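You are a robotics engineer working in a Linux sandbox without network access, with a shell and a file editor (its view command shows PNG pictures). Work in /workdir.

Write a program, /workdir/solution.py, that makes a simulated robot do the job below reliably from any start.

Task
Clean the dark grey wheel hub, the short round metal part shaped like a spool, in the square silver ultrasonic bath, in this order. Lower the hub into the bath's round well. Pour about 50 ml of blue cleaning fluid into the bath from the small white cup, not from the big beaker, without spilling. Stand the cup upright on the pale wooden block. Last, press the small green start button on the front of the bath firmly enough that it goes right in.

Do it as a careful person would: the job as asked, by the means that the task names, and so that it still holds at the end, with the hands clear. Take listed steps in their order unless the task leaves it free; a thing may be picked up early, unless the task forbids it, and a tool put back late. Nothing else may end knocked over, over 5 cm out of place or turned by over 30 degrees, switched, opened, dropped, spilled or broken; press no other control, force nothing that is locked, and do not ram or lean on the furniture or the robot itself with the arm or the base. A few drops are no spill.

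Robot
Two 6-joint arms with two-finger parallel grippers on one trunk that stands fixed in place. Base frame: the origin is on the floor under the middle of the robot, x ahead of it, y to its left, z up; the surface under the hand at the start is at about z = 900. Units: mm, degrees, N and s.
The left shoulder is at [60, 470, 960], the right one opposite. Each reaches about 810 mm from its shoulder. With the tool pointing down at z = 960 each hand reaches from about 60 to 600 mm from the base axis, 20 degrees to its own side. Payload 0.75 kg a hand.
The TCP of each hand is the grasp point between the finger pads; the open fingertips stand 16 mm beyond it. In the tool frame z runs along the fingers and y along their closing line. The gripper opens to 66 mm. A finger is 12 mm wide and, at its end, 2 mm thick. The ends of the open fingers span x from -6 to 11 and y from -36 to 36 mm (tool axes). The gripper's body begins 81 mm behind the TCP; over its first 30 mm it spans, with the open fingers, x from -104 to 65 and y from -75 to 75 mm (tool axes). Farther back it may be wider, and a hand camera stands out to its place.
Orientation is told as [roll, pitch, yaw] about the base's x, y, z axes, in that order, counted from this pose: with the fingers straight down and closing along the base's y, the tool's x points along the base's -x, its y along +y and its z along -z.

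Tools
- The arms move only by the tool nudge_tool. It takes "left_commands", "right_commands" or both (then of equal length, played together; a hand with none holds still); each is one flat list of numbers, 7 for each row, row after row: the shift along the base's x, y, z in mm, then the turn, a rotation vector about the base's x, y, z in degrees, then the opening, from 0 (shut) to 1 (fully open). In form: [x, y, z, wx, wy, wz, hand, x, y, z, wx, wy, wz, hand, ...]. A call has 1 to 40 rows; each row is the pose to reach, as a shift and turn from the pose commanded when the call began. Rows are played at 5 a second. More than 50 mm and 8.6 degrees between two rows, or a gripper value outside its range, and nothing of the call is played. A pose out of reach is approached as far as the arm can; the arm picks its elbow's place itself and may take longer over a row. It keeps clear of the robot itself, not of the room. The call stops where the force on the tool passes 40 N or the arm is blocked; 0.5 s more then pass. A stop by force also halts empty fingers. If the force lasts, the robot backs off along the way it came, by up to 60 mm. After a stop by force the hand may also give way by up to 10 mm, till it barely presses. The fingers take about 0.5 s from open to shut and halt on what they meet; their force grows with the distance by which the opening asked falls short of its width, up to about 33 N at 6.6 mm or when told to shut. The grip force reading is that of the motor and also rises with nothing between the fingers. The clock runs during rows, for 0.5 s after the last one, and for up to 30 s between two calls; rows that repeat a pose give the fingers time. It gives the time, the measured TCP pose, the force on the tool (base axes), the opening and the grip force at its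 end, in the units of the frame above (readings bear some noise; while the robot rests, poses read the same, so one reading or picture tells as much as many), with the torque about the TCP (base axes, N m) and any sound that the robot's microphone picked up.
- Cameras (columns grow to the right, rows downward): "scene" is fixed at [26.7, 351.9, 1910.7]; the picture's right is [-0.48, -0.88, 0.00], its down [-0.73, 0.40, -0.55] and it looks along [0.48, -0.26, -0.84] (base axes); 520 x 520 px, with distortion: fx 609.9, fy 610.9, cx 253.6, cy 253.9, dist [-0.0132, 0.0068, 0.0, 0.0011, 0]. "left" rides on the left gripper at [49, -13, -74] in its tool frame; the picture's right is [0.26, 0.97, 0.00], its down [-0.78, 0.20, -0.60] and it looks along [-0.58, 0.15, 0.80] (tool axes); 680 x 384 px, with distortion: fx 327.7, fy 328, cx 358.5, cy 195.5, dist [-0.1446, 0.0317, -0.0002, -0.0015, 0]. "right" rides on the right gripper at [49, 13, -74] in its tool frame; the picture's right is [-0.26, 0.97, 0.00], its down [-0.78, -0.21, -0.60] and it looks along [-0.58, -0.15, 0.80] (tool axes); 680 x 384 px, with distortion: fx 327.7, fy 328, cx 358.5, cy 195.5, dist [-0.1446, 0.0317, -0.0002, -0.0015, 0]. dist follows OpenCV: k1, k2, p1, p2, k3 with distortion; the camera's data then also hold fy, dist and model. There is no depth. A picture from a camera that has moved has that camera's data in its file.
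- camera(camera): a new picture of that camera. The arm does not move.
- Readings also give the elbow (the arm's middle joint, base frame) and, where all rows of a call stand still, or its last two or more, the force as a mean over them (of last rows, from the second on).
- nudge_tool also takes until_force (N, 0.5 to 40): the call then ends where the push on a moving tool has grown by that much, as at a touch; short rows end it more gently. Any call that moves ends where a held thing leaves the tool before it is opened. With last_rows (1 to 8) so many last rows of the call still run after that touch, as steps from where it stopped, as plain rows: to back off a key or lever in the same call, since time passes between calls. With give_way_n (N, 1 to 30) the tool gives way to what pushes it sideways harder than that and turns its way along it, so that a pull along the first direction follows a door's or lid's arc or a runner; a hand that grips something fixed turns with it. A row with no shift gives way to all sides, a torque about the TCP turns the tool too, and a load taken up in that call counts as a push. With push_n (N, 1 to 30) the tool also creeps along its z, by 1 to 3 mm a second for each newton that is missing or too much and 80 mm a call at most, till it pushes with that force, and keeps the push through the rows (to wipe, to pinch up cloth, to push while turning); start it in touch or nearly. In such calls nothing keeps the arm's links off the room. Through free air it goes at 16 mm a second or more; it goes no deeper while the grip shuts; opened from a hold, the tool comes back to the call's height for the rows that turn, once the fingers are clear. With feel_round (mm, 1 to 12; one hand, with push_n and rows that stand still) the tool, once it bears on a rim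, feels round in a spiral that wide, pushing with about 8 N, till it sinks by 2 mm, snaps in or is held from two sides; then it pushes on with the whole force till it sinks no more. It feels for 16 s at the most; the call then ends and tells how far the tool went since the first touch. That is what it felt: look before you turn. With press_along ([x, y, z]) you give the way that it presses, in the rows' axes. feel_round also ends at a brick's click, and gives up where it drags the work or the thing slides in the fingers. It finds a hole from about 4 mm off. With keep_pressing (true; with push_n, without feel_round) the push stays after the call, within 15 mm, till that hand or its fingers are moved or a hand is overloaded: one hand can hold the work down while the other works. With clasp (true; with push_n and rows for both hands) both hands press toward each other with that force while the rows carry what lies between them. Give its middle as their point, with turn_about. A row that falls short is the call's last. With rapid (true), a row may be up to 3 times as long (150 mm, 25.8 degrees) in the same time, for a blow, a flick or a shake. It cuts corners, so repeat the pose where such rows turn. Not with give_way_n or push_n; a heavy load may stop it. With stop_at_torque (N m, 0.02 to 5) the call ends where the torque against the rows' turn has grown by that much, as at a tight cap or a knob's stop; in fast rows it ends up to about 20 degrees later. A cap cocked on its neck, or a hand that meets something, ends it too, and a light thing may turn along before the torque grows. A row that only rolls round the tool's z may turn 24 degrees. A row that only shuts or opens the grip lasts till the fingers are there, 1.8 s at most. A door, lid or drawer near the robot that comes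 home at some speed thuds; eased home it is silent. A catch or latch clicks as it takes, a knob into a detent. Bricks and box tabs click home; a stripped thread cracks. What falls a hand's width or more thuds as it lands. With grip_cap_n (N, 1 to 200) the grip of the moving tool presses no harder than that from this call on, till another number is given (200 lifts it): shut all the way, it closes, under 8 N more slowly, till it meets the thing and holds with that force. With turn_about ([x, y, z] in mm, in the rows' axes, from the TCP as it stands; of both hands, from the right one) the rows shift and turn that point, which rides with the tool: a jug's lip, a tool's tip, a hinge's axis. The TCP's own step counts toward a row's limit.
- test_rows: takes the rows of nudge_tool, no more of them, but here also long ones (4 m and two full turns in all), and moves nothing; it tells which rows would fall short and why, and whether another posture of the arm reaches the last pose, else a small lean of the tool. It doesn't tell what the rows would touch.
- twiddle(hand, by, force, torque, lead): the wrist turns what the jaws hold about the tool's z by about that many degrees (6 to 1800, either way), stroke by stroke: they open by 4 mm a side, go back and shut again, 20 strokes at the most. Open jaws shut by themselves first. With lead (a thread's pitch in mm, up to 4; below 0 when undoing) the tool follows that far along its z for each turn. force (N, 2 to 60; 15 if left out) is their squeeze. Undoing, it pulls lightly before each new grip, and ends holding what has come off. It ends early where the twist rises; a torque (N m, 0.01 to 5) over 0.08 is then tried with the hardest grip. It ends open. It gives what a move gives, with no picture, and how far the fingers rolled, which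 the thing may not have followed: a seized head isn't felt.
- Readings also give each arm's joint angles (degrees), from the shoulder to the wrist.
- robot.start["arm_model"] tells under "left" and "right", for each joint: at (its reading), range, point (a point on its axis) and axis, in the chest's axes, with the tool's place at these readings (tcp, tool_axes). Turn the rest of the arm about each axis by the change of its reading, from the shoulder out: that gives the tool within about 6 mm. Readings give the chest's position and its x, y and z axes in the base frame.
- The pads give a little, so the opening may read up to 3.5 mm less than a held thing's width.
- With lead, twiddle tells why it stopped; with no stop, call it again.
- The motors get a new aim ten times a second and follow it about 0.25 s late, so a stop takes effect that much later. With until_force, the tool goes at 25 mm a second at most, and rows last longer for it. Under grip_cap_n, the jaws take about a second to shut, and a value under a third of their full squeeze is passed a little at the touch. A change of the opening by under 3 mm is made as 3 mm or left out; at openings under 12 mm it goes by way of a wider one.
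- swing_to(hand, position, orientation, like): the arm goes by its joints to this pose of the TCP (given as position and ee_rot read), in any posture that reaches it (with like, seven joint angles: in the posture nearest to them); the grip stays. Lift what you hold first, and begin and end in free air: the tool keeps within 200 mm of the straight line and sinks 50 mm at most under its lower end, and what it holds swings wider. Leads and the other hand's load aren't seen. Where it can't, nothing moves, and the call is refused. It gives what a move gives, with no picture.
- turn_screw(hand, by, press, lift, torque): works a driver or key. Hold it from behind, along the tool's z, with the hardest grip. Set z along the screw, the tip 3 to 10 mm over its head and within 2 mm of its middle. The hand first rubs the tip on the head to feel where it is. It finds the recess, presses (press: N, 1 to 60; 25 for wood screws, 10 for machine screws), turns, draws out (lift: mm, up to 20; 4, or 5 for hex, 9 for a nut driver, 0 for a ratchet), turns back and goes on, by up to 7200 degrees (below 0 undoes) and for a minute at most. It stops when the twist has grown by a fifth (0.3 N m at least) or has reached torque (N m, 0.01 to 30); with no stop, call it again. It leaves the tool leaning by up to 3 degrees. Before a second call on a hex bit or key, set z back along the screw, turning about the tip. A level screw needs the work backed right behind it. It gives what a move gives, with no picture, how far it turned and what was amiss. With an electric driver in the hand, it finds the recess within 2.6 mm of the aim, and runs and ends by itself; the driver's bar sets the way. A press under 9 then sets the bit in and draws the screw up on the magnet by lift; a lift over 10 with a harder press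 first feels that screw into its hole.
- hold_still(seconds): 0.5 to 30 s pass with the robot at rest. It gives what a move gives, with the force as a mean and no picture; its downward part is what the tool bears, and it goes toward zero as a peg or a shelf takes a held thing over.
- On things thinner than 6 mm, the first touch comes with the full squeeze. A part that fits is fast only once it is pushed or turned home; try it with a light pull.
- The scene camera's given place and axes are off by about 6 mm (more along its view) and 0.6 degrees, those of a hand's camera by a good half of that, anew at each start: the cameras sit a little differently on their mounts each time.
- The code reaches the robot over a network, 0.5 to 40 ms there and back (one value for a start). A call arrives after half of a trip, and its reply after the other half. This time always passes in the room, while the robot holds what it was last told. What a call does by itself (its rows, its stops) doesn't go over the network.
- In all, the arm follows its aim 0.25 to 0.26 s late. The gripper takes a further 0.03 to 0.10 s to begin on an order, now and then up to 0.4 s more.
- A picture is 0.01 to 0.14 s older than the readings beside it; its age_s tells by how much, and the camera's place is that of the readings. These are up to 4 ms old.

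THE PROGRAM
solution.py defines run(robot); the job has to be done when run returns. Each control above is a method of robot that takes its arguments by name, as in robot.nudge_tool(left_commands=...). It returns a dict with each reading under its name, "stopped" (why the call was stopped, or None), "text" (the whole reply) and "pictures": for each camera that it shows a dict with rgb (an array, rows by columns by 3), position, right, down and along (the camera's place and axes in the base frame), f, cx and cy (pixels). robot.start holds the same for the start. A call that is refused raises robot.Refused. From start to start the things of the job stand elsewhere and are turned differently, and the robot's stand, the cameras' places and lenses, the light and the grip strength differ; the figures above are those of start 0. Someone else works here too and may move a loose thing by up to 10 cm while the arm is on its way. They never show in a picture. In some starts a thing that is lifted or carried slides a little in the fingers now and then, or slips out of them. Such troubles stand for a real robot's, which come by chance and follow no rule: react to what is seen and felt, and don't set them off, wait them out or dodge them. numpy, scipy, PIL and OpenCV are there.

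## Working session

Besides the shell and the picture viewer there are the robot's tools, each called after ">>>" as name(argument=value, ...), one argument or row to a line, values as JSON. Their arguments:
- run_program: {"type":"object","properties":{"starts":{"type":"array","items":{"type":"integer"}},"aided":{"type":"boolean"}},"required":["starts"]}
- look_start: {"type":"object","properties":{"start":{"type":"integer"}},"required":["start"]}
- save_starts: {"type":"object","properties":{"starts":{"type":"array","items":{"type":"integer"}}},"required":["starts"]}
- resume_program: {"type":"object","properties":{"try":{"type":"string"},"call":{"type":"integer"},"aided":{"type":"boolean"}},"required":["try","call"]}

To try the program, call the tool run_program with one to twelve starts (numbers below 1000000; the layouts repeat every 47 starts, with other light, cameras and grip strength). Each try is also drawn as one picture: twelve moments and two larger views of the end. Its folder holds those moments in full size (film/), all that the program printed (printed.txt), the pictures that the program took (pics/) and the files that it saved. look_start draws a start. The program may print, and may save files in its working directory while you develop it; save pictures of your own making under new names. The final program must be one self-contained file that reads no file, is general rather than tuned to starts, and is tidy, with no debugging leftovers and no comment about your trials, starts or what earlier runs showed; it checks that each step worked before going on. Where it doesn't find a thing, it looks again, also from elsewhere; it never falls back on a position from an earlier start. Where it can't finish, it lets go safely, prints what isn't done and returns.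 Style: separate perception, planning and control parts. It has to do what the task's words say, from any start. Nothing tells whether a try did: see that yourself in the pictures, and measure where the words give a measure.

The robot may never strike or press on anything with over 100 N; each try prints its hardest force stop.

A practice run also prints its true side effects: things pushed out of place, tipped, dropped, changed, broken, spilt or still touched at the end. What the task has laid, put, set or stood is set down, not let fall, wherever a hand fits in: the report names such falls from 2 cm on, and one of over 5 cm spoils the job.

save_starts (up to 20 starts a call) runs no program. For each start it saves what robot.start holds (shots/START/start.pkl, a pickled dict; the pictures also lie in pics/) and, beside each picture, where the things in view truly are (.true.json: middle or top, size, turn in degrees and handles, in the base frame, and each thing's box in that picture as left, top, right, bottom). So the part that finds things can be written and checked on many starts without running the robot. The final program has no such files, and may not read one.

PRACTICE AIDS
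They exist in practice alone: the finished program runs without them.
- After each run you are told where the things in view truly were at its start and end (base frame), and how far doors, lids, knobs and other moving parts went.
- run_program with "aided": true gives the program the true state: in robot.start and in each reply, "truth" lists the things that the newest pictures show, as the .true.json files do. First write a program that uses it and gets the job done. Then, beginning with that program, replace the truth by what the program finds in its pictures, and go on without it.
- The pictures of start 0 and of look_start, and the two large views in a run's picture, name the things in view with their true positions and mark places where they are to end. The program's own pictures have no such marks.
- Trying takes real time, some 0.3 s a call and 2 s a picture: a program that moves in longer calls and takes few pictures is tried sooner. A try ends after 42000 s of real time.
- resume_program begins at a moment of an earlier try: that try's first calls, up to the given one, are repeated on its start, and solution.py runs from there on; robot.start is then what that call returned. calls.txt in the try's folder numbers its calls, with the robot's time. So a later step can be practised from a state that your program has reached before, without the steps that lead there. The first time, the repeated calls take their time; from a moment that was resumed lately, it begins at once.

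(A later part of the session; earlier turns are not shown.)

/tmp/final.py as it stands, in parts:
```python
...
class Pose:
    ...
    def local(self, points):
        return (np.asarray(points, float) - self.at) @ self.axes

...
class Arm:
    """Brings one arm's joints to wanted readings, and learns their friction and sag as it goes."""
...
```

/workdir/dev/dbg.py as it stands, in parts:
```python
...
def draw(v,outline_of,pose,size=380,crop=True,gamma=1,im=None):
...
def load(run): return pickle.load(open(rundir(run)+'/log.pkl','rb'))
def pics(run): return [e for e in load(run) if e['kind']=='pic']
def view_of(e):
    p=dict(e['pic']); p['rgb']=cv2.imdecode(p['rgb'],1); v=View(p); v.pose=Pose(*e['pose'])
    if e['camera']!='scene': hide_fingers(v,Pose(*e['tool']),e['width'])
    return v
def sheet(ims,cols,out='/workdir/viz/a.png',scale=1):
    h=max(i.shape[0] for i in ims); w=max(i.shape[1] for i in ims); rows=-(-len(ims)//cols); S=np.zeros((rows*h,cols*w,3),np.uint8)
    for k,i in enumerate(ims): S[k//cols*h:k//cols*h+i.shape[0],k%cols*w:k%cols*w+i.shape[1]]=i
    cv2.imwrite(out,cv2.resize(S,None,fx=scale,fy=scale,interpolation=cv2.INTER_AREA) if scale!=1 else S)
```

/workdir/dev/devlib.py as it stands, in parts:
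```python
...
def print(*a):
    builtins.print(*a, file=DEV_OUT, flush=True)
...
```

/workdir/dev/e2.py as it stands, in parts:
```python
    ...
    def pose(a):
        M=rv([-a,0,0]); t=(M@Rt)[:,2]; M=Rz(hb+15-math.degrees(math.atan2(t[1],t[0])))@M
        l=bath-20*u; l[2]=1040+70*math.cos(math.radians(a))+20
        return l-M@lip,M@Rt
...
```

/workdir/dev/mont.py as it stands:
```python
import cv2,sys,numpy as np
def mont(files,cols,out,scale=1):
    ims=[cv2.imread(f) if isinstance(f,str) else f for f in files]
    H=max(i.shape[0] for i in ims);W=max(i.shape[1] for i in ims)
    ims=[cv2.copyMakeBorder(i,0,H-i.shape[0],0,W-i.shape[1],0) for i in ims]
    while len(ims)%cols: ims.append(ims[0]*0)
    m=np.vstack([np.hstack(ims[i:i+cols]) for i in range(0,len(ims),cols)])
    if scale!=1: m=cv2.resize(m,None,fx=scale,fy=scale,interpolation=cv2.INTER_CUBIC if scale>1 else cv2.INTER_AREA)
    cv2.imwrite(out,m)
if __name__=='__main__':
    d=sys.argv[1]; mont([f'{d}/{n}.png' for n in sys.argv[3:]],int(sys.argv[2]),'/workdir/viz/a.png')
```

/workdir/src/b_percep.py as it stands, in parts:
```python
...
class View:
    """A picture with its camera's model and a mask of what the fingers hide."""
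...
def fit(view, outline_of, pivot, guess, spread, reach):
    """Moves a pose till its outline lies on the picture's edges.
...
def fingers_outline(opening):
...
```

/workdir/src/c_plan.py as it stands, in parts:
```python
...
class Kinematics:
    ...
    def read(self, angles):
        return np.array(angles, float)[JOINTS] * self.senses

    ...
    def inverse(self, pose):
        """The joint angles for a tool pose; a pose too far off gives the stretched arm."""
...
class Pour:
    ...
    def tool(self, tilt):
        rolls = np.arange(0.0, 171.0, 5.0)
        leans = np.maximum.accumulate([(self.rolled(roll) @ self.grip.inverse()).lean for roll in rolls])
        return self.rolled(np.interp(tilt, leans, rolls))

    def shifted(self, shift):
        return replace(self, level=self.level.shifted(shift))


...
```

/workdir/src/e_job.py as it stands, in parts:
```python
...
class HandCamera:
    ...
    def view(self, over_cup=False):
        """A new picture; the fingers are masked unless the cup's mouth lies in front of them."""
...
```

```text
start 945: the program ran to its end; ended at 120 s after 91 calls; force stops 0; side effects: none; picture: runs/036_start945/film.png
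truly, at the start (base frame, mm): wheel hub with a proud bearing middle [313.0, 223.0, 922.0], turned -1.0 degrees; ultrasonic bath middle [616.0, 200.0, 970.0], turned -90.0 degrees; degreaser cup middle [415.0, 65.0, 935.0], turned -111.0 degrees; pine offcut middle [311.0, -48.0, 917.0], turned -8.0 degrees; ultrasonic bath start button middle [510.0, 135.0, 935.0], slid to -0.0 (shut 0.0, open 4.0); beaker of cleaning fluid middle [418.0, 380.0, 965.0], turned 90.0 degrees; tarnished brass strip middle [279.0, -465.0, 906.0], turned 90.0 degrees; red charger lead middle [401.0, 565.0, 908.0]; red charger clip middle [438.0, 610.0, 946.0], turned 90.0 degrees; oily rag middle [320.0, 294.0, 902.0], its own corners [[375.0, 267.0, 901.0], [373.0, 267.0, 903.0], [265.0, 269.0, 903.0], [266.0, 269.0, 901.0]], 72% lying open; hub bearing middle [313.0, 223.0, 950.0], slid to 0.0 (shut 0.0, open 9.0); black charger clip middle [438.0, 690.0, 946.0], turned 90.0 degrees; rusty steel bar middle [338.0, -250.0, 906.0], turned -90.0 degrees; greasy sprocket middle [310.0, -700.0, 901.0], turned 90.0 degrees; car charger dial middle [597.0, 608.0, 975.0], turned to 0.0 degrees (shut 0.0, open 140.0); black charger lead middle [401.0, 735.0, 908.0]
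truly, at the end (base frame, mm): wheel hub with a proud bearing middle [602.0, 167.0, 996.0], turned -18.0 degrees; ultrasonic bath middle [617.0, 200.0, 970.0], turned -90.0 degrees; degreaser cup middle [313.0, -44.0, 969.0], turned -124.0 degrees; pine offcut middle [311.0, -48.0, 917.0], turned -8.0 degrees; ultrasonic bath start button middle [511.0, 134.0, 935.0], slid to -0.0 (shut 0.0, open 4.0); hub bearing middle [602.0, 167.0, 1024.0], slid to 0.0 (shut 0.0, open 9.0); oily rag middle [320.0, 294.0, 902.0], its own corners [[375.0, 267.0, 901.0], [373.0, 267.0, 903.0], [265.0, 269.0, 903.0], [266.0, 269.0, 901.0]], 72% lying open; beaker of cleaning fluid middle [418.0, 380.0, 965.0], turned 90.0 degrees; tarnished brass strip middle [279.0, -465.0, 906.0], turned 90.0 degrees; rusty steel bar middle [338.0, -250.0, 906.0], turned -90.0 degrees; bench polisher switch middle [565.0, -250.0, 934.0], turned to -14.0 degrees (shut -14.0, open 14.0); ultrasonic bath cord middle [798.0, 174.0, 938.0]; wire wheel and mop middle [638.0, -250.0, 1030.0], turned to 0.0 degrees (shut 0.0, open 360.0); ultrasonic bath plug middle [837.0, 150.0, 1080.0], turned -90.0 degrees; greasy sprocket middle [310.0, -700.0, 901.0], turned 90.0 degrees; speaker strip middle [763.0, 109.0, 1315.0], turned -97.0 degrees
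truly, parts that move: ultrasonic bath start button slides from 0 (shut) to 4 (open) mm: -0 at the start, -0 to 4 on the way, -0 at the end; hub bearing slides from 0 (shut) to 9 (open) mm: 0 at the start, 0 to 0 on the way, 0 at the end; car charger dial turns from 0 (shut) to 140 (open) degrees: 0 at the start, 0 to 0 on the way, 0 at the end; bench polisher switch turns from -14 (shut) to 14 (open) degrees: -14 at the start, -14 to -14 on the way, -14 at the end; wire wheel and mop turns from 0 (shut) to 360 (open) degrees: 0 at the start, 0 to 0 on the way, 0 at the end; earth strips drawer slides from 0 (shut) to 115 (open) mm: 0 at the start, 0 to 0 on the way, 0 at the end; bell strips drawer slides from 0 (shut) to 115 (open) mm: 0 at the start, 0 to 0 on the way, 0 at the end; drill chuck turns from 0 (shut) to 360 (open) degrees: 0 at the start, 0 to 0 on the way, 0 at the end
  closed on 31.4
  closed on 29.1
POUR t 99.0 V 91.3 last 64.3
LEFT 38.2 poured 53.1 t 106.6
PRESS 0 [ 2.2 -4.  -2.9] True [-16.2, 11.8, 1.5] t 118.2
DONE t 120.2

start 947: the program ran to its end; ended at 123 s after 89 calls; force stops 0; side effects: none; picture: runs/036_start947/film.png
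truly, at the start (base frame, mm): wheel hub with a proud bearing middle [309.0, 169.0, 922.0], turned 3.0 degrees; ultrasonic bath middle [646.0, 183.0, 970.0], turned -92.0 degrees; degreaser cup middle [311.0, 75.0, 935.0], turned 72.0 degrees; pine offcut middle [451.0, -65.0, 917.0], turned -84.0 degrees; ultrasonic bath start button middle [537.0, 122.0, 935.0], slid to -0.0 (shut 0.0, open 4.0); beaker of cleaning fluid middle [418.0, 380.0, 965.0], turned 90.0 degrees; tarnished brass strip middle [279.0, -465.0, 906.0], turned 90.0 degrees; red charger lead middle [401.0, 565.0, 908.0]; red charger clip middle [438.0, 610.0, 946.0], turned 90.0 degrees; oily rag middle [320.0, 294.0, 902.0], its own corners [[375.0, 267.0, 901.0], [373.0, 267.0, 903.0], [265.0, 269.0, 903.0], [266.0, 269.0, 901.0]], 72% lying open; rusty steel bar middle [338.0, -250.0, 906.0], turned -90.0 degrees; black charger clip middle [438.0, 690.0, 946.0], turned 90.0 degrees; greasy sprocket middle [310.0, -700.0, 901.0], turned 90.0 degrees; hub bearing middle [309.0, 169.0, 950.0], slid to 0.0 (shut 0.0, open 9.0); car charger dial middle [597.0, 608.0, 975.0], turned to 0.0 degrees (shut 0.0, open 140.0); black charger lead middle [401.0, 735.0, 908.0]
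truly, at the end (base frame, mm): wheel hub with a proud bearing middle [626.0, 148.0, 996.0], turned 38.0 degrees; ultrasonic bath middle [647.0, 183.0, 970.0], turned -92.0 degrees; degreaser cup middle [449.0, -66.0, 969.0], turned 68.0 degrees; pine offcut middle [451.0, -65.0, 917.0], turned -84.0 degrees; ultrasonic bath start button middle [539.0, 121.0, 935.0], slid to -0.0 (shut 0.0, open 4.0); hub bearing middle [626.0, 148.0, 1024.0], slid to 0.0 (shut 0.0, open 9.0); oily rag middle [320.0, 294.0, 902.0], its own corners [[375.0, 267.0, 901.0], [373.0, 267.0, 903.0], [265.0, 269.0, 903.0], [266.0, 269.0, 901.0]], 72% lying open; beaker of cleaning fluid middle [418.0, 380.0, 965.0], turned 90.0 degrees; tarnished brass strip middle [279.0, -465.0, 906.0], turned 90.0 degrees; rusty steel bar middle [338.0, -250.0, 906.0], turned -90.0 degrees; ultrasonic bath plug middle [837.0, 150.0, 1080.0], turned -90.0 degrees; ultrasonic bath cord middle [818.0, 161.0, 939.0]; bench polisher switch middle [565.0, -250.0, 934.0], turned to -14.0 degrees (shut -14.0, open 14.0); wire wheel and mop middle [638.0, -250.0, 1030.0], turned to 0.0 degrees (shut 0.0, open 360.0); speaker strips drawer middle [767.0, 98.0, 1323.0], slid to 0.0 (shut 0.0, open 115.0); earth strips drawer middle [767.0, 213.0, 1323.0], slid to 0.0 (shut 0.0, open 115.0)
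truly, parts that move: ultrasonic bath start button slides from 0 (shut) to 4 (open) mm: -0 at the start, -0 to 4 on the way, -0 at the end; hub bearing slides from 0 (shut) to 9 (open) mm: 0 at the start, 0 to 0 on the way, 0 at the end; car charger dial turns from 0 (shut) to 140 (open) degrees: 0 at the start, 0 to 0 on the way, 0 at the end; bench polisher switch turns from -14 (shut) to 14 (open) degrees: -14 at the start, -14 to -14 on the way, -14 at the end; wire wheel and mop turns from 0 (shut) to 360 (open) degrees: 0 at the start, 0 to 0 on the way, 0 at the end; earth strips drawer slides from 0 (shut) to 115 (open) mm: 0 at the start, 0 to 0 on the way, 0 at the end; bell strips drawer slides from 0 (shut) to 115 (open) mm: 0 at the start, 0 to 0 on the way, 0 at the end; speaker strips drawer slides from 0 (shut) to 115 (open) mm: 0 at the start, 0 to 0 on the way, 0 at the end
SETBACK 24.6 the hub is no longer where it was
  closed on 29.3
POUR t 103.1 V 73.8 last 70.7
LEFT 23.2 poured 50.6 t 110.5
PRESS 0 [ 1.6 -6.3 -5. ] True [-17.5, 13.1, 2.0] t 121.5
DONE t 123.5

start 948: the program ran to its end; ended at 128 s after 99 calls; force stops 0; side effects: none; picture: runs/036_start948/film.png
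truly, at the start (base frame, mm): wheel hub with a proud bearing middle [289.0, 196.0, 922.0], turned 97.0 degrees; ultrasonic bath middle [628.0, 256.0, 970.0], turned -108.0 degrees; degreaser cup middle [438.0, 114.0, 935.0], turned -128.0 degrees; pine offcut middle [289.0, -27.0, 917.0], turned 102.0 degrees; ultrasonic bath start button middle [507.0, 227.0, 935.0], slid to -0.0 (shut 0.0, open 4.0); beaker of cleaning fluid middle [418.0, 380.0, 965.0], turned 90.0 degrees; tarnished brass strip middle [279.0, -465.0, 906.0], turned 90.0 degrees; red charger lead middle [401.0, 565.0, 908.0]; red charger clip middle [438.0, 610.0, 946.0], turned 90.0 degrees; oily rag middle [320.0, 294.0, 902.0], its own corners [[375.0, 267.0, 901.0], [373.0, 267.0, 903.0], [265.0, 269.0, 903.0], [266.0, 269.0, 901.0]], 72% lying open; rusty steel bar middle [338.0, -250.0, 906.0], turned -90.0 degrees; hub bearing middle [289.0, 196.0, 950.0], slid to 0.0 (shut 0.0, open 9.0); greasy sprocket middle [310.0, -700.0, 901.0], turned 90.0 degrees; car charger dial middle [597.0, 608.0, 975.0], turned to 0.0 degrees (shut 0.0, open 140.0); black charger lead middle [401.0, 735.0, 908.0]; bench polisher switch middle [565.0, -250.0, 934.0], turned to -14.0 degrees (shut -14.0, open 14.0)
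truly, at the end (base frame, mm): wheel hub with a proud bearing middle [619.0, 222.0, 996.0], turned 122.0 degrees; ultrasonic bath middle [632.0, 254.0, 970.0], turned -107.0 degrees; degreaser cup middle [293.0, -28.0, 969.0], turned -150.0 degrees; pine offcut middle [289.0, -27.0, 917.0], turned 102.0 degrees; ultrasonic bath start button middle [511.0, 224.0, 935.0], slid to -0.0 (shut 0.0, open 4.0); beaker of cleaning fluid middle [418.0, 380.0, 965.0], turned 90.0 degrees; hub bearing middle [619.0, 222.0, 1024.0], slid to 0.0 (shut 0.0, open 9.0); oily rag middle [320.0, 294.0, 902.0], its own corners [[375.0, 267.0, 901.0], [373.0, 267.0, 903.0], [265.0, 269.0, 903.0], [266.0, 269.0, 901.0]], 72% lying open; tarnished brass strip middle [279.0, -465.0, 906.0], turned 90.0 degrees; rusty steel bar middle [338.0, -250.0, 906.0], turned -90.0 degrees; red charger lead middle [401.0, 565.0, 908.0]; bench polisher switch middle [565.0, -250.0, 934.0], turned to -14.0 degrees (shut -14.0, open 14.0); ultrasonic bath cord middle [803.0, 179.0, 938.0]; wire wheel and mop middle [638.0, -250.0, 1030.0], turned to 0.0 degrees (shut 0.0, open 360.0); red charger clip middle [438.0, 610.0, 946.0], turned 90.0 degrees; ultrasonic bath plug middle [837.0, 150.0, 1080.0], turned -90.0 degrees
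truly, parts that move: ultrasonic bath start button slides from 0 (shut) to 4 (open) mm: -0 at the start, -0 to 4 on the way, -0 at the end; hub bearing slides from 0 (shut) to 9 (open) mm: 0 at the start, 0 to 0 on the way, 0 at the end; car charger dial turns from 0 (shut) to 140 (open) degrees: 0 at the start, 0 to 0 on the way, 0 at the end; bench polisher switch turns from -14 (shut) to 14 (open) degrees: -14 at the start, -14 to -14 on the way, -14 at the end; wire wheel and mop turns from 0 (shut) to 360 (open) degrees: 0 at the start, 0 to 0 on the way, 0 at the end; bell strips drawer slides from 0 (shut) to 115 (open) mm: 0 at the start, 0 to 0 on the way, 0 at the end; earth strips drawer slides from 0 (shut) to 115 (open) mm: 0 at the start, 0 to 0 on the way, 0 at the end; drill chuck turns from 0 (shut) to 360 (open) degrees: 0 at the start, 0 to 0 on the way, 0 at the end
  closed on 30.8
  closed on 31.6
  closed on 29.2
POUR t 107.2 V 79.4 last 68.5
LEFT 28.8 poured 50.5 t 115.2
PRESS 0 [ 1.8 -0.6 -4.4] True [-18.7, 13.0, 2.6] t 126.2
DONE t 128.1

start 949: the program ran to its end; ended at 126 s after 85 calls; force stops 0; side effects: none; picture: runs/036_start949/film.png
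truly, at the start (base frame, mm): wheel hub with a proud bearing middle [307.0, 212.0, 922.0], turned 171.0 degrees; ultrasonic bath middle [649.0, 183.0, 970.0], turned -88.0 degrees; degreaser cup middle [460.0, 129.0, 935.0], turned 167.0 degrees; pine offcut middle [272.0, 50.0, 917.0], turned -59.0 degrees; ultrasonic bath start button middle [544.0, 115.0, 935.0], slid to -0.0 (shut 0.0, open 4.0); beaker of cleaning fluid middle [418.0, 380.0, 965.0], turned 90.0 degrees; tarnished brass strip middle [279.0, -465.0, 906.0], turned 90.0 degrees; red charger lead middle [401.0, 565.0, 908.0]; red charger clip middle [438.0, 610.0, 946.0], turned 90.0 degrees; oily rag middle [320.0, 294.0, 902.0], its own corners [[375.0, 267.0, 901.0], [373.0, 267.0, 903.0], [265.0, 269.0, 903.0], [266.0, 269.0, 901.0]], 72% lying open; hub bearing middle [307.0, 212.0, 950.0], slid to 0.0 (shut 0.0, open 9.0); greasy sprocket middle [310.0, -700.0, 901.0], turned 90.0 degrees; rusty steel bar middle [338.0, -250.0, 906.0], turned -90.0 degrees; car charger dial middle [597.0, 608.0, 975.0], turned to 0.0 degrees (shut 0.0, open 140.0); black charger lead middle [401.0, 735.0, 908.0]; bench polisher switch middle [565.0, -250.0, 934.0], turned to -14.0 degrees (shut -14.0, open 14.0)
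truly, at the end (base frame, mm): wheel hub with a proud bearing middle [667.0, 221.0, 996.0], turned 179.0 degrees; ultrasonic bath middle [650.0, 183.0, 970.0], turned -88.0 degrees; degreaser cup middle [277.0, 51.0, 969.0], turned 145.0 degrees; pine offcut middle [272.0, 50.0, 917.0], turned -59.0 degrees; ultrasonic bath start button middle [546.0, 114.0, 935.0], slid to -0.0 (shut 0.0, open 4.0); hub bearing middle [667.0, 221.0, 1024.0], slid to 0.0 (shut 0.0, open 9.0); oily rag middle [320.0, 294.0, 902.0], its own corners [[375.0, 267.0, 901.0], [373.0, 267.0, 903.0], [265.0, 269.0, 903.0], [266.0, 269.0, 901.0]], 72% lying open; beaker of cleaning fluid middle [418.0, 380.0, 965.0], turned 90.0 degrees; tarnished brass strip middle [279.0, -465.0, 906.0], turned 90.0 degrees; rusty steel bar middle [338.0, -250.0, 906.0], turned -90.0 degrees; ultrasonic bath plug middle [837.0, 150.0, 1080.0], turned -90.0 degrees; ultrasonic bath cord middle [819.0, 166.0, 938.0]; bench polisher switch middle [565.0, -250.0, 934.0], turned to -14.0 degrees (shut -14.0, open 14.0); speaker strip middle [763.0, 109.0, 1315.0], turned -97.0 degrees; wire wheel and mop middle [638.0, -250.0, 1030.0], turned to 0.0 degrees (shut 0.0, open 360.0); speaker strips drawer middle [767.0, 98.0, 1323.0], slid to 0.0 (shut 0.0, open 115.0)
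truly, parts that move: ultrasonic bath start button slides from 0 (shut) to 4 (open) mm: -0 at the start, -0 to 4 on the way, -0 at the end; hub bearing slides from 0 (shut) to 9 (open) mm: 0 at the start, 0 to 0 on the way, 0 at the end; car charger dial turns from 0 (shut) to 140 (open) degrees: 0 at the start, 0 to 0 on the way, 0 at the end; bench polisher switch turns from -14 (shut) to 14 (open) degrees: -14 at the start, -14 to -14 on the way, -14 at the end; wire wheel and mop turns from 0 (shut) to 360 (open) degrees: 0 at the start, 0 to 0 on the way, 0 at the end; earth strips drawer slides from 0 (shut) to 115 (open) mm: 0 at the start, 0 to 0 on the way, 0 at the end; bell strips drawer slides from 0 (shut) to 115 (open) mm: 0 at the start, 0 to 0 on the way, 0 at the end; speaker strips drawer slides from 0 (shut) to 115 (open) mm: 0 at the start, 0 to 0 on the way, 0 at the end
  closed on 31.0
  closed on 29.3
POUR t 103.2 V 77.2 last 69.3
LEFT 31.2 poured 46.1 t 110.4
PRESS 0 [ 2.4 -4.6 -0.1] True [-20.8, 15.0, -0.2] t 123.9
DONE t 125.8

start 950: the program ran to its end; ended at 160 s after 120 calls; force stops 0; side effects: none; picture: runs/036_start950/film.png
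truly, at the start (base frame, mm): wheel hub with a proud bearing middle [310.0, 259.0, 922.0], turned -48.0 degrees; ultrasonic bath middle [616.0, 250.0, 970.0], turned -90.0 degrees; degreaser cup middle [425.0, 111.0, 935.0], turned 88.0 degrees; pine offcut middle [449.0, -82.0, 917.0], turned -92.0 degrees; ultrasonic bath start button middle [510.0, 185.0, 935.0], slid to -0.0 (shut 0.0, open 4.0); beaker of cleaning fluid middle [418.0, 430.0, 965.0], turned 90.0 degrees; tarnished brass strip middle [279.0, -415.0, 906.0], turned 90.0 degrees; oily rag middle [320.0, 344.0, 902.0], its own corners [[375.0, 317.0, 901.0], [373.0, 317.0, 903.0], [265.0, 319.0, 903.0], [266.0, 319.0, 901.0]], 72% lying open; hub bearing middle [310.0, 259.0, 950.0], slid to 0.0 (shut 0.0, open 9.0); red charger lead middle [401.0, 615.0, 908.0]; greasy sprocket middle [310.0, -650.0, 901.0], turned 90.0 degrees; rusty steel bar middle [338.0, -200.0, 906.0], turned -90.0 degrees; car charger dial middle [597.0, 658.0, 975.0], turned to 0.0 degrees (shut 0.0, open 140.0); drill chuck middle [518.0, -800.0, 1243.0], turned to 0.0 degrees (shut 0.0, open 360.0); black charger lead middle [401.0, 785.0, 908.0]; drill quill middle [518.0, -800.0, 1319.0], slid to -0.0 (shut 0.0, open 60.0)
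truly, at the end (base frame, mm): wheel hub with a proud bearing middle [601.0, 213.0, 996.0], turned -61.0 degrees; ultrasonic bath middle [616.0, 250.0, 970.0], turned -90.0 degrees; degreaser cup middle [448.0, -87.0, 969.0], turned 69.0 degrees; pine offcut middle [449.0, -82.0, 917.0], turned -92.0 degrees; ultrasonic bath start button middle [511.0, 185.0, 935.0], slid to -0.0 (shut 0.0, open 4.0); hub bearing middle [601.0, 213.0, 1024.0], slid to 0.0 (shut 0.0, open 9.0); oily rag middle [320.0, 344.0, 902.0], its own corners [[375.0, 317.0, 901.0], [373.0, 317.0, 903.0], [265.0, 319.0, 903.0], [266.0, 319.0, 901.0]], 72% lying open; beaker of cleaning fluid middle [418.0, 430.0, 965.0], turned 90.0 degrees; tarnished brass strip middle [279.0, -415.0, 906.0], turned 90.0 degrees; rusty steel bar middle [338.0, -200.0, 906.0], turned -90.0 degrees; ultrasonic bath cord middle [798.0, 224.0, 938.0]; bench polisher switch middle [565.0, -200.0, 934.0], turned to -14.0 degrees (shut -14.0, open 14.0); wire wheel and mop middle [638.0, -200.0, 1030.0], turned to 0.0 degrees (shut 0.0, open 360.0); ultrasonic bath plug middle [837.0, 200.0, 1080.0], turned -90.0 degrees; greasy sprocket middle [310.0, -650.0, 901.0], turned 90.0 degrees; speaker strips drawer middle [767.0, 148.0, 1323.0], slid to 0.0 (shut 0.0, open 115.0)
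truly, parts that move: ultrasonic bath start button slides from 0 (shut) to 4 (open) mm: -0 at the start, -0 to 4 on the way, -0 at the end; hub bearing slides from 0 (shut) to 9 (open) mm: 0 at the start, 0 to 0 on the way, 0 at the end; car charger dial turns from 0 (shut) to 140 (open) degrees: 0 at the start, 0 to 0 on the way, 0 at the end; drill chuck turns from 0 (shut) to 360 (open) degrees: 0 at the start, 0 to 0 on the way, 0 at the end; drill quill slides from 0 (shut) to 60 (open) mm: -0 at the start, -0 to -0 on the way, -0 at the end; pillar drill on button slides from 0 (shut) to 4 (open) mm: -0 at the start, -0 to -0 on the way, -0 at the end; earth strips drawer slides from 0 (shut) to 115 (open) mm: 0 at the start, 0 to 0 on the way, 0 at the end; bell strips drawer slides from 0 (shut) to 115 (open) mm: 0 at the start, 0 to 0 on the way, 0 at the end
  closed on 30.9
  closed on 29.1
SETBACK 43.4 stopped in row 4 (left hand): the held thing left the tool; the commanded pose is now the measured one
  closed on 30.6
  closed on 29.2
POUR t 139.6 V 73.9 last 70.6
LEFT 23.2 poured 50.6 t 147.3
PRESS 0 [ 1.2 -3.9 -1.9] True [-16.2, 11.5, -0.3] t 158.4
DONE t 160.3

start 951: the program ran to its end; ended at 156 s after 107 calls; force stops 1, the hardest at 40 N; side effects: none; picture: runs/036_start951/film.png
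truly, at the start (base frame, mm): wheel hub with a proud bearing middle [371.0, 128.0, 922.0], turned -2.0 degrees; ultrasonic bath middle [702.0, 207.0, 970.0], turned -97.0 degrees; degreaser cup middle [497.0, 102.0, 935.0], turned -131.0 degrees; pine offcut middle [323.0, -11.0, 917.0], turned 121.0 degrees; ultrasonic bath start button middle [588.0, 156.0, 935.0], slid to -0.0 (shut 0.0, open 4.0); tarnished brass strip middle [329.0, -465.0, 906.0], turned 90.0 degrees; beaker of cleaning fluid middle [468.0, 380.0, 965.0], turned 90.0 degrees; red charger lead middle [451.0, 565.0, 908.0]; red charger clip middle [488.0, 610.0, 946.0], turned 90.0 degrees; oily rag middle [370.0, 294.0, 902.0], its own corners [[425.0, 267.0, 901.0], [423.0, 267.0, 903.0], [315.0, 269.0, 903.0], [316.0, 269.0, 901.0]], 72% lying open; rusty steel bar middle [388.0, -250.0, 906.0], turned -90.0 degrees; greasy sprocket middle [360.0, -700.0, 901.0], turned 90.0 degrees; black charger clip middle [488.0, 690.0, 946.0], turned 90.0 degrees; black charger lead middle [451.0, 735.0, 908.0]; hub bearing middle [371.0, 128.0, 950.0], slid to 0.0 (shut 0.0, open 9.0); car charger dial middle [647.0, 608.0, 975.0], turned to 0.0 degrees (shut 0.0, open 140.0)
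truly, at the end (base frame, mm): wheel hub with a proud bearing middle [700.0, 240.0, 996.0], turned 17.0 degrees; ultrasonic bath middle [705.0, 207.0, 970.0], turned -96.0 degrees; degreaser cup middle [326.0, -12.0, 969.0], turned -151.0 degrees; pine offcut middle [323.0, -11.0, 917.0], turned 121.0 degrees; ultrasonic bath start button middle [593.0, 154.0, 935.0], slid to -0.0 (shut 0.0, open 4.0); hub bearing middle [700.0, 240.0, 1024.0], slid to 0.0 (shut 0.0, open 9.0); beaker of cleaning fluid middle [468.0, 380.0, 965.0], turned 90.0 degrees; oily rag middle [370.0, 294.0, 902.0], its own corners [[425.0, 267.0, 901.0], [423.0, 267.0, 903.0], [315.0, 269.0, 903.0], [316.0, 269.0, 901.0]], 72% lying open; tarnished brass strip middle [329.0, -465.0, 906.0], turned 90.0 degrees; rusty steel bar middle [388.0, -250.0, 906.0], turned -90.0 degrees; ultrasonic bath plug middle [887.0, 150.0, 1080.0], turned -90.0 degrees; ultrasonic bath cord middle [871.0, 167.0, 938.0]; earth strip middle [810.0, 226.0, 1315.0], turned -95.0 degrees; speaker strip middle [813.0, 109.0, 1315.0], turned -97.0 degrees; bench polisher switch middle [615.0, -250.0, 934.0], turned to -14.0 degrees (shut -14.0, open 14.0); earth strips drawer middle [817.0, 213.0, 1323.0], slid to 0.0 (shut 0.0, open 115.0)
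truly, parts that move: ultrasonic bath start button slides from 0 (shut) to 4 (open) mm: -0 at the start, -0 to 4 on the way, -0 at the end; hub bearing slides from 0 (shut) to 9 (open) mm: 0 at the start, 0 to 0 on the way, 0 at the end; car charger dial turns from 0 (shut) to 140 (open) degrees: 0 at the start, 0 to 0 on the way, 0 at the end; bench polisher switch turns from -14 (shut) to 14 (open) degrees: -14 at the start, -14 to -14 on the way, -14 at the end; earth strips drawer slides from 0 (shut) to 115 (open) mm: 0 at the start, 0 to 0 on the way, 0 at the end; bell strips drawer slides from 0 (shut) to 115 (open) mm: 0 at the start, 0 to 0 on the way, 0 at the end; wire wheel and mop turns from 0 (shut) to 360 (open) degrees: 0 at the start, 0 to 0 on the way, 0 at the end; speaker strips drawer slides from 0 (shut) to 115 (open) mm: 0 at the start, 0 to 0 on the way, 0 at the end
SETBACK 26.1 the hub is no longer where it was
  closed on 31.3
  closed on 29.4
POUR t 133.4 V 92.2 last 64.0
LEFT 44.9 poured 47.3 t 143.6
PRESS 0 [ 3.8 -4.5 -2. ] True [-20.5, 11.0, 1.2] t 154.0
DONE t 155.9
```

```bash
cd /workdir; grep -v "offsets\|fluid" runs/036_start941/out.txt | cut -c1-165 | head -44; grep -B4 -A2 '!!' runs/036_start951/out.txt | cut -c1-200; grep -B8 -A1 'SETBACK' runs/036_start950/out.txt | cut -c1-160; cat dev/mvs.py
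```

```text
 p0 scene bath  at [589.2 243.1 900.5] lean 0.0 sup 0.78 view 1.00 true [581.0, 247.0, 970.0] err [ 8. -4.  0.]
 p0 scene beaker  at [425.  375.4 900. ] lean 0.1 sup 0.88 view 1.00 true [418.0, 380.0, 965.0] err [ 7. -5.  0.]
 p0 scene cup  at [378.9 136.6 900.1] lean 0.0 sup 0.89 view 1.00 true [373.0, 142.0, 935.0] err [ 6. -5.  0.]
 p0 scene hub  at [280.6 211.1 900. ] lean 0.0 sup 0.74 view 1.00 true [276.0, 215.0, 922.0] err [ 5. -4. -0.]
 p0 scene block  at [ 483.6 -122.8  900.2] lean 0.1 sup 0.93 view 1.00 true [477.0, -117.0, 917.0] err [ 7. -6.  0.]
 p1 left bath  at [590.5 252.7 887.9] lean 1.3 sup 0.93 view 1.00 true [581.0, 247.0, 970.0] err [  9.   6. -12.]
 p2 left beaker  at [426.8 380.  892.8] lean 1.2 sup 0.79 view 1.00 true [418.0, 380.0, 965.0] err [ 9. -0. -7.]
 p4 left bath  at [592.8 233.6 900.7] lean 0.6 sup 0.89 view 0.85 true [581.0, 247.0, 970.0] err [ 12. -13.   1.]
 p5 right bath note at [566.7 260.3 915.7] lean 1.4 sup 0.85 view 1.00 true [581.0, 247.0, 970.0] err [-14.  13.  16.]
 p6 left hub  at [278.8 203.6 896.7] lean 0.6 sup 0.85 view 1.00 true [276.0, 215.0, 922.0] err [  3. -11.  -3.]
 p7 left cup  at [373.  133.3 900.2] lean 1.2 sup 0.92 view 1.00 true [373.0, 142.0, 935.0] err [-0. -9.  0.]
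 p8 left hub  at [283.4 200.4 902.3] lean 1.0 sup 0.91 view 0.89 true [276.0, 215.0, 922.0] err [  7. -15.   2.]
 p9 left hub  at [281.3 201.9 899.9] lean 0.1 sup 0.88 view 0.85 true [276.0, 215.0, 922.0] err [  5. -13.  -0.]
 p10 left hub  at [285.  201.1 900.3] lean 0.3 sup 0.90 view 0.88 true [279.0, 215.0, 923.0] err [  6. -14.   0.]
  off [-0.3 -1.4  8.1] pinch 1.4634146341463414
 p11 left hub  at [289.6 200.2 899.7] lean 0.4 sup 0.86 view 0.88 true [284.0, 214.0, 923.0] err [  6. -14.  -0.]
  off [-0.3 -1.2  8. ] pinch 1.4634146341463414
  !! 38.8 {'stopped': 'stopped in row 2 (left hand): the force on the tool passed its limit at 48 N (the readings are from after the stop); the commanded pose is now
Setback: stopped in row 2 (left hand): the force on the tool passed its limit at 48 N (the readings are from after the stop); the commanded pose is now the measured 
SETBACK 39.6 stopped in row 2 (left hand): the force on the tool passed its limit at 48 N (the readings are from after the stop); the commanded pose is now the measu
 p12 left bath  at [588.5 238.5 897.7] lean 0.3 sup 0.88 view 0.83 true [581.0, 247.0, 970.0] err [ 8. -9. -2.]
 p13 right bath note at [567.2 264.6 914. ] lean 2.4 sup 0.85 view 1.00 true [581.0, 247.0, 970.0] err [-14.  18.  14.]
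 p14 left hub  at [282.7 223.6 897.7] lean 0.7 sup 0.84 view 1.00 true [279.0, 233.0, 922.0] err [ 4. -9. -2.]
 p15 left cup  at [374.2 134.7 900.2] lean 1.3 sup 0.94 view 1.00 true [373.0, 142.0, 935.0] err [ 1. -7.  0.]
 p16 left hub  at [285.8 220.1 901.6] lean 0.7 sup 0.90 view 0.90 true [279.0, 233.0, 922.0] err [  7. -13.   2.]
 p17 left hub  at [285.1 220.3 900.7] lean 0.4 sup 0.89 view 0.84 true [279.0, 233.0, 922.0] err [  6. -13.   1.]
 p18 left hub  at [287.9 218.7 899.9] lean 0.4 sup 0.89 view 0.86 true [282.0, 231.0, 923.0] err [  6. -12.  -0.]
  off [-0.4 -0.3  7.9] pinch 1.4634146341463414
 p19 left hub  at [289.5 217.5 900. ] lean 0.5 sup 0.90 view 0.85 true [283.0, 230.0, 923.0] err [  6. -13.  -0.]
  off [0.6 0.  8.1] pinch 1.707317073170732
 p20 left hub  at [292.7 214.7 900.1] lean 0.2 sup 0.92 view 0.85 true [285.0, 228.0, 923.0] err [  8. -13.   0.]
  off [ 0.3 -0.2  8.1] pinch 1.707317073170732
  !! 74.0 {'stopped': 'stopped in row 2 (left hand): the force on the tool passed its limit at 47 N (the readings are from after the stop); the commanded pose is now
Setback: stopped in row 2 (left hand): the force on the tool passed its limit at 47 N (the readings are from after the stop); the commanded pose is now the measured 
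SETBACK 74.8 stopped in row 2 (left hand): the force on the tool passed its limit at 47 N (the readings are from after the stop); the commanded pose is now the measu
 p21 left bath  at [588.8 239.  899.1] lean 0.2 sup 0.88 view 0.85 true [581.0, 247.0, 970.0] err [ 8. -8. -1.]
 p22 right bath note at [566.8 259.2 915.9] lean 1.4 sup 0.85 view 1.00 true [581.0, 247.0, 970.0] err [-14.  12.  16.]
 p23 left hub  at [285.9 240.4 896.6] lean 0.4 sup 0.80 view 1.00 true [282.0, 249.0, 922.0] err [ 4. -9. -3.]
 p24 left cup  at [373.3 132.6 900.5] lean 1.1 sup 0.96 view 1.00 true [373.0, 142.0, 935.0] err [ 0. -9.  0.]
 p25 left hub  at [290.2 235.6 901.8] lean 0.9 sup 0.90 view 0.91 true [282.0, 249.0, 922.0] err [  8. -13.   2.]
 p26 left hub  at [289.  236.  900.7] lean 0.3 sup 0.86 view 0.84 true [282.0, 249.0, 922.0] err [  7. -13.   1.]
 p27 left hub  at [291.8 234.1 900.1] lean 0.6 sup 0.86 view 0.88 true [285.0, 247.0, 923.0] err [  7. -13.   0.]
  off [-0.7 -0.2  8. ] pinch 1.4634146341463414
 p28 left hub  at [296.  232.1 899.8] lean 0.4 sup 0.86 view 0.85 true [289.0, 245.0, 923.0] err [  7. -13.  -0.]
     grip [-3.5  6.6 26.8] tilt 44.5 width 58.6 t 121.8 pinch 0.0
  fluid 92.2 cup lean 4.4 ('true', 4)
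 p37 right bath check at [693.7 209.7 899.6] lean 0.1 sup 0.82 view 0.89 true [702.0, 207.0, 970.0] err [-8.  3. -0.]
 p38 right block check at [321.8  -5.4 898.1] lean 0.1 sup 0.86 view 1.00 true [323.0, -11.0, 917.0] err [-1.  6. -2.]
  !! 127.0 {'stopped': 'stopped in row 2 (left hand): the force on the tool passed its limit at 40 N (the readings are from after the stop); the commanded pose is now the measured one'}
 p39 left cup held at [ 739.4  237.2 1061.9] lean 29.3 sup 1.00 view 0.67 true [733.0, 218.0, 1089.0] err [ 6. 19. 25.]
     grip [-3.5  6.6 26.9] tilt 44.5 width 58.6 t 133.4 pinch 0.0
     offsets [ 0.  -0.  -0.2 -1.6 -0.3 -1.7] now [311.4 256.4 900. ] 0.1 doubt [ 0.2  0.1  0.2  0.4  0.3 20. ]
 p12 left hub  at [311.7 256.4 899.5] lean 0.6 sup 0.89 view 0.85 true [312.0, 258.0, 922.0] err [-0. -2. -1.]
     offsets [ 0.  -0.  -0.2 -1.5 -0.5 -1.7] now [312.5 255.9 899.9] 0.4 doubt [ 0.2  0.1  0.2  0.3  0.4 20. ]
  off [ 0.5 -0.9  0.4] pinch 9.26829268292683
  closed on 29.1
width 29.1 27.1
  !! 42.7 {'stopped': 'stopped in row 4 (left hand): the held thing left the tool; the commanded pose is now the measured one'}
Setback: stopped in row 4 (left hand): the held thing left the tool; the commanded pose is now the measured one
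SETBACK 43.4 stopped in row 4 (left hand): the held thing left the tool; the commanded pose is now the measured one
 p13 left hub  at [487.8 154.8 951.3] lean 0.6 sup 0.24 view 0.94 true [303.0, 258.0, 922.0] err [ 185. -103.   51.]
# mvs.py run t0 t1
exec(open('/workdir/dev/dbg.py').read())
s0=pickle.load(open('/workdir/shots/0/start.pkl','rb')); K=Kinematics(s0,'left')
for e in load(sys.argv[1]):
    if e['kind']=='move' and e['side']=='left' and float(sys.argv[2])<=e['reply']['t']<=float(sys.argv[3]):
        r=e['reply']; T=K.forward(e['q']+e['offsets']); C=K.forward(e['cmd'][-1]+e['offsets'])
        print(r['t'],len(e['cmd']),'at',T.at.round(0),'cmd-at',(C.at-T.at).round(0),'q',e['q'].round(0),'lead',(e['cmd'][-1]-e['q']).round(1),'F',r.get('left_force'),'w',r['left_width'],(r['stopped'] or '')[:22],r.get('heard') or '')
```

```bash
cd /workdir && cat > /tmp/a.py <<'E'
exec(open('/workdir/dev/dbg.py').read())
P=pics('36.941'); sheet([view_of(e).rgb[...,::-1].astype('uint8') for e in P[6:15]],3,scale=.7)
E
python3 /tmp/a.py
```

```text
(no output)
```

View /workdir/viz/a.png

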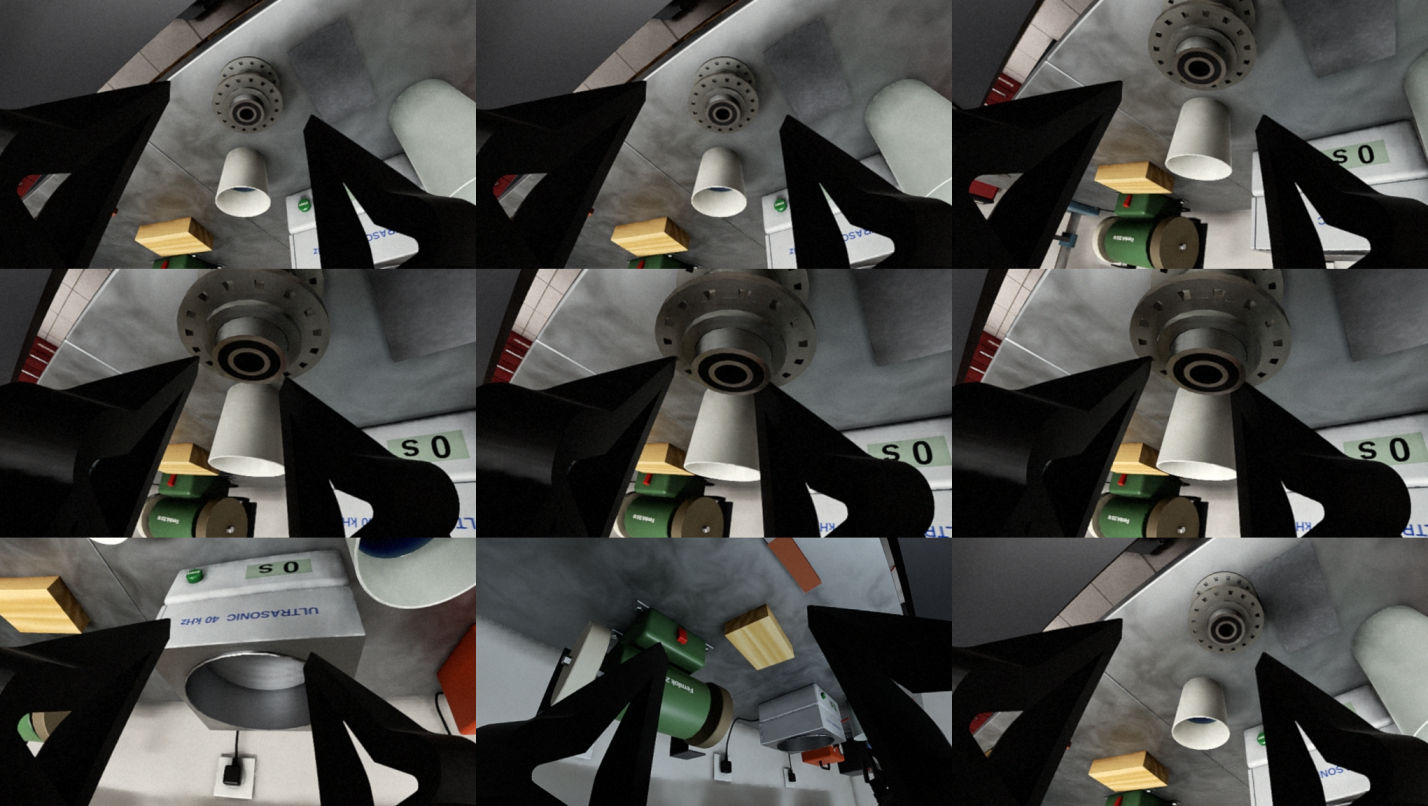

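>>> save_starts(
  starts=[941,940,942,943,944,945,947,948,949,950,951,2001,2002,2003,2004,2005,2006,2007,2008,2009],
)

```text
shots/941: start.pkl, pics/000_scene.true.json, pics/000_right.true.json, pics/000_left.true.json
shots/940: start.pkl, pics/000_scene.true.json, pics/000_right.true.json, pics/000_left.true.json
shots/942: start.pkl, pics/000_scene.true.json, pics/000_right.true.json, pics/000_left.true.json
shots/943: start.pkl, pics/000_scene.true.json, pics/000_right.true.json, pics/000_left.true.json
shots/944: start.pkl, pics/000_scene.true.json, pics/000_right.true.json, pics/000_left.true.json
shots/945: start.pkl, pics/000_scene.true.json, pics/000_right.true.json, pics/000_left.true.json
shots/947: start.pkl, pics/000_scene.true.json, pics/000_right.true.json, pics/000_left.true.json
shots/948: start.pkl, pics/000_scene.true.json, pics/000_right.true.json, pics/000_left.true.json
shots/949: start.pkl, pics/000_scene.true.json, pics/000_right.true.json, pics/000_left.true.json
shots/950: start.pkl, pics/000_scene.true.json, pics/000_right.true.json, pics/000_left.true.json
shots/951: start.pkl, pics/000_scene.true.json, pics/000_right.true.json, pics/000_left.true.json
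shots/2001: start.pkl, pics/000_scene.true.json, pics/000_right.true.json, pics/000_left.true.json
shots/2002: start.pkl, pics/000_scene.true.json, pics/000_right.true.json, pics/000_left.true.json
shots/2003: start.pkl, pics/000_scene.true.json, pics/000_right.true.json, pics/000_left.true.json
shots/2004: start.pkl, pics/000_scene.true.json, pics/000_right.true.json, pics/000_left.true.json
shots/2005: start.pkl, pics/000_scene.true.json, pics/000_right.true.json, pics/000_left.true.json
shots/2006: start.pkl, pics/000_scene.true.json, pics/000_right.true.json, pics/000_left.true.json
shots/2007: start.pkl, pics/000_scene.true.json, pics/000_right.true.json, pics/000_left.true.json
shots/2008: start.pkl, pics/000_scene.true.json, pics/000_right.true.json, pics/000_left.true.json
shots/2009: start.pkl, pics/000_scene.true.json, pics/000_right.true.json, pics/000_left.true.json
```

```bash
cd /workdir && sed -n '/^FULL_OPENING/,/^def cup_bore/p' src/b_percep.py; cat > /tmp/a.py <<'E'
exec(open('/workdir/dev/dbg.py').read())
class R:
    def __init__(s,st): s.start=st
def fits(view,tool,opening):
    outline, pivot = fingers_outline(opening), tool.local(view.pose.at)
    starts = [tool.shifted(tool.axes @ shift) for shift in np.vstack([np.zeros(3), 5 * np.eye(3), -5 * np.eye(3)])]
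    return max((fit(view, lambda eye: outline, pivot, start, (6, 6, 6, 0.35, 0.35, 0.35), 14) for start in starts), key=lambda s: s.support)
ims=[];o=[]
for d in sorted(glob.glob('shots/*'),key=lambda d:int(d[6:])):
    s=pickle.load(open(d+'/start.pkl','rb')); A=Arm(R(s),'left'); v=View(s['pictures']['left'])
    b=fits(v,A.home,66.); m=b.pose.inverse()@v.pose; n=A.home.inverse()@v.pose
    o.append('%s %.2f %s'%(d[6:],b.support,(m.at-n.at).round(0).astype(int)))
    if d[6:] in('941','944'): ims.append(draw(v,lambda e:fingers_outline(66.),b.pose,crop=False,gamma=.5))
print('; '.join(o))
for r in ('36.941','36.944'):
  for e in pics(r)[1:12]:
    if e['camera']=='left':
        p=dict(e['pic']); p['rgb']=cv2.imdecode(p['rgb'],1); v=View(p); v.pose=Pose(*e['pose']); T=Pose(*e['tool'])
        b=fits(v,T,e['width']); print(r,e['width'],round(b.support,2),((b.pose.inverse()@v.pose).at-(T.inverse()@v.pose).at).round(1))
  ims.append(draw(v,lambda _:fingers_outline(e['width']),T,crop=False,gamma=.5))
sheet(ims,2)
E
python3 /tmp/a.py
```

```text
FULL_OPENING = 66.0
FINGER_TIP_X, FINGER_TIP_Z = (-2.0, 8.5), 16.0
# Corners of a finger in the tool frame, with y counted from its tip's inner face.
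FINGER_BLADE = np.array([[-2, 0, 16], [8.5, 0, 16], [8.5, 2.5, 16], [-19.5, 4.6, -35], [21, 4.6, -35],
                         [21.5, 19, -35], [-19.5, 19, -35]], float)
FINGER_ROOT = np.array([[x, y, z] for y in (1.5, 34.0) for x, z in ((24.5, -38), (29, -48), (29, -62), (-26, -52))])


def finger_points(corners, side, opening):
    return (corners + [0, opening / 2, 0]) * [1, side, 1]


def fingers_outline(opening):
    corners = np.array([[-19.5, 5.0, -35], [-2, 0.4, 16], [8.5, 0.4, 16], [8, 2.3, 16], [17, 13, -20]])
    edges = []
    for side in (1, -1):
        a, b, c, d, e = finger_points(corners, side, opening)
        edge = np.vstack([line(a, b, DARK, 24), line(b, c, DARK, 7), line(d, e, DARK, 20)])
        edges.append(reversed_edge(edge) if side > 0 else edge)
    return np.vstack(edges)


def true_mount(view, tool, opening):
    """Where the camera truly sits on the hand, judged by the open fingers; None if they are unclear."""
    outline, pivot = fingers_outline(opening), tool.local(view.pose.at)
    starts = [tool.shifted(tool.axes @ shift) for shift in np.vstack([np.zeros(3), 5 * np.eye(3), -5 * np.eye(3)])]
    best = max((fit(view, lambda eye: outline, pivot, start, (6, 6, 6, 0.35, 0.35, 0.35), 14) for start in starts),
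               key=lambda sighting: sighting.support)
    return best.pose.inverse() @ view.pose if best.support > 0.55 else None


def hide_fingers(view, tool, opening):
    for side in (1, -1):
        for corners in (FINGER_BLADE, FINGER_ROOT):
            view.hide(tool.place(finger_points(corners, side, opening)))
    view.free = cv2.erode(view.free, np.ones((7, 7), np.uint8))


# ----------------------------------------------------------------------------
# Perception: the fluid in the cup
# ----------------------------------------------------------------------------

def cup_bore(z):
0 1.00 [ 0 -1 -1]; 1 0.92 [ 4  0 -1]; 2 0.87 [-4 -3  2]; 3 0.98 [2 1 2]; 4 0.93 [ 2 -2 -6]; 5 0.94 [0 2 4]; 6 0.96 [ 1 -2 -4]; 7 0.97 [ 4 -4 -2]; 8 0.96 [-3  2  7]; 9 0.95 [ 0  0 -1]; 10 0.97 [ 4  1 -6]; 11 0.98 [ 3 -2 -7]; 12 0.92 [ 0 -2 -3]; 13 0.97 [-4  3  4]; 14 0.95 [-1 -3 -2]; 15 1.00 [ 1  0 -1]; 16 0.97 [ 5 -3 -5]; 17 0.96 [0 0 0]; 18 0.96 [-1 -1 -2]; 19 0.95 [ 3  1 -1]; 20 0.96 [1 2 2]; 21 0.97 [-2  2 -1]; 22 0.97 [ 3 -4 -2]; 23 0.94 [1 0 0]; 24 0.91 [ 2 -1  2]; 25 0.87 [4 1 1]; 26 0.96 [-1 -1  5]; 27 0.98 [ 1 -1 -2]; 28 0.96 [-3 -2  7]; 29 0.97 [2 2 1]; 30 0.98 [-2  0  1]; 31 0.95 [-1 -5  2]; 32 0.72 [-3  5  2]; 33 0.96 [ 0  3 -2]; 34 0.91 [ 8 -3 -8]; 35 1.00 [0 0 2]; 36 0.97 [-1  3 -1]; 37 0.99 [-1  1  1]; 38 1.00 [ 3 -1 -4]; 39 0.91 [-2 -1  3]; 40 0.92 [-1  2  7]; 41 0.97 [-4  5  5]; 42 0.94 [-1 -2  5]; 43 0.96 [-3  0  5]; 44 0.93 [-4  0  2]; 45 0.97 [-2 -3  7]; 46 0.95 [ 0  0 -2]; 93 0.93 [0 0 0]; 140 0.92 [-6 -1 -1]; 187 0.94 [-1  1 -4]; 940 0.96 [ 3  5 -1]; 941 0.65 [1 1 8]; 942 0.99 [ 7 -2 -3]; 943 0.95 [2 2 1]; 944 0.97 [-4  5  1]; 945 0.94 [-1  1  4]; 947 0.93 [-3  1  3]; 948 0.94 [-2  3  1]; 949 0.94 [ 1 -2  0]; 950 0.97 [2 0 2]; 951 0.98 [-1  0  6]; 2001 0.94 [-2  0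 -4]; 2002 0.91 [ 0 -3  3]; 2003 0.97 [0 0 0]; 2004 0.99 [ 3 -5  0]; 2005 0.94 [ 0  0 -4]; 2006 0.97 [0 2 5]; 2007 0.98 [ 0 -1  3]; 2008 0.88 [-2  1 -4]; 2009 0.98 [-3  1 -1]
36.941 66.0 0.73 [ 2.4  5.  -4.6]
36.941 66.0 1.0 [  5.5   2.3 -11.8]
36.941 66.0 1.0 [  5.5   2.4 -11.8]
36.941 66.0 0.68 [ 2.4  5.1 -4.5]
36.941 66.0 0.81 [ 2.5  0.6 -4.3]
36.941 66.0 1.0 [  5.5   2.3 -11.8]
36.941 40.0 0.73 [-0.2  1.4 -0.8]
36.941 39.4 0.77 [0.2 1.5 3.3]
36.941 39.7 0.74 [-0.2  1.4 -0.9]
36.944 66.0 0.97 [ 0.1 -0.2  0.3]
36.944 66.0 1.0 [ 0.  -0.1  0.2]
36.944 66.0 0.97 [ 0.  -0.2  0. ]
36.944 66.0 1.0 [ 0.1 -0.2  0.2]
36.944 66.0 1.0 [ 0.  -0.2  0.2]
36.944 66.0 0.98 [-0.1 -0.1  0. ]
36.944 40.0 1.0 [ 0.1 -0.2 -0.4]
36.944 40.2 1.0 [ 0.2 -0.2 -0.6]
36.944 40.0 1.0 [ 0.2 -0.3 -0.8]
```

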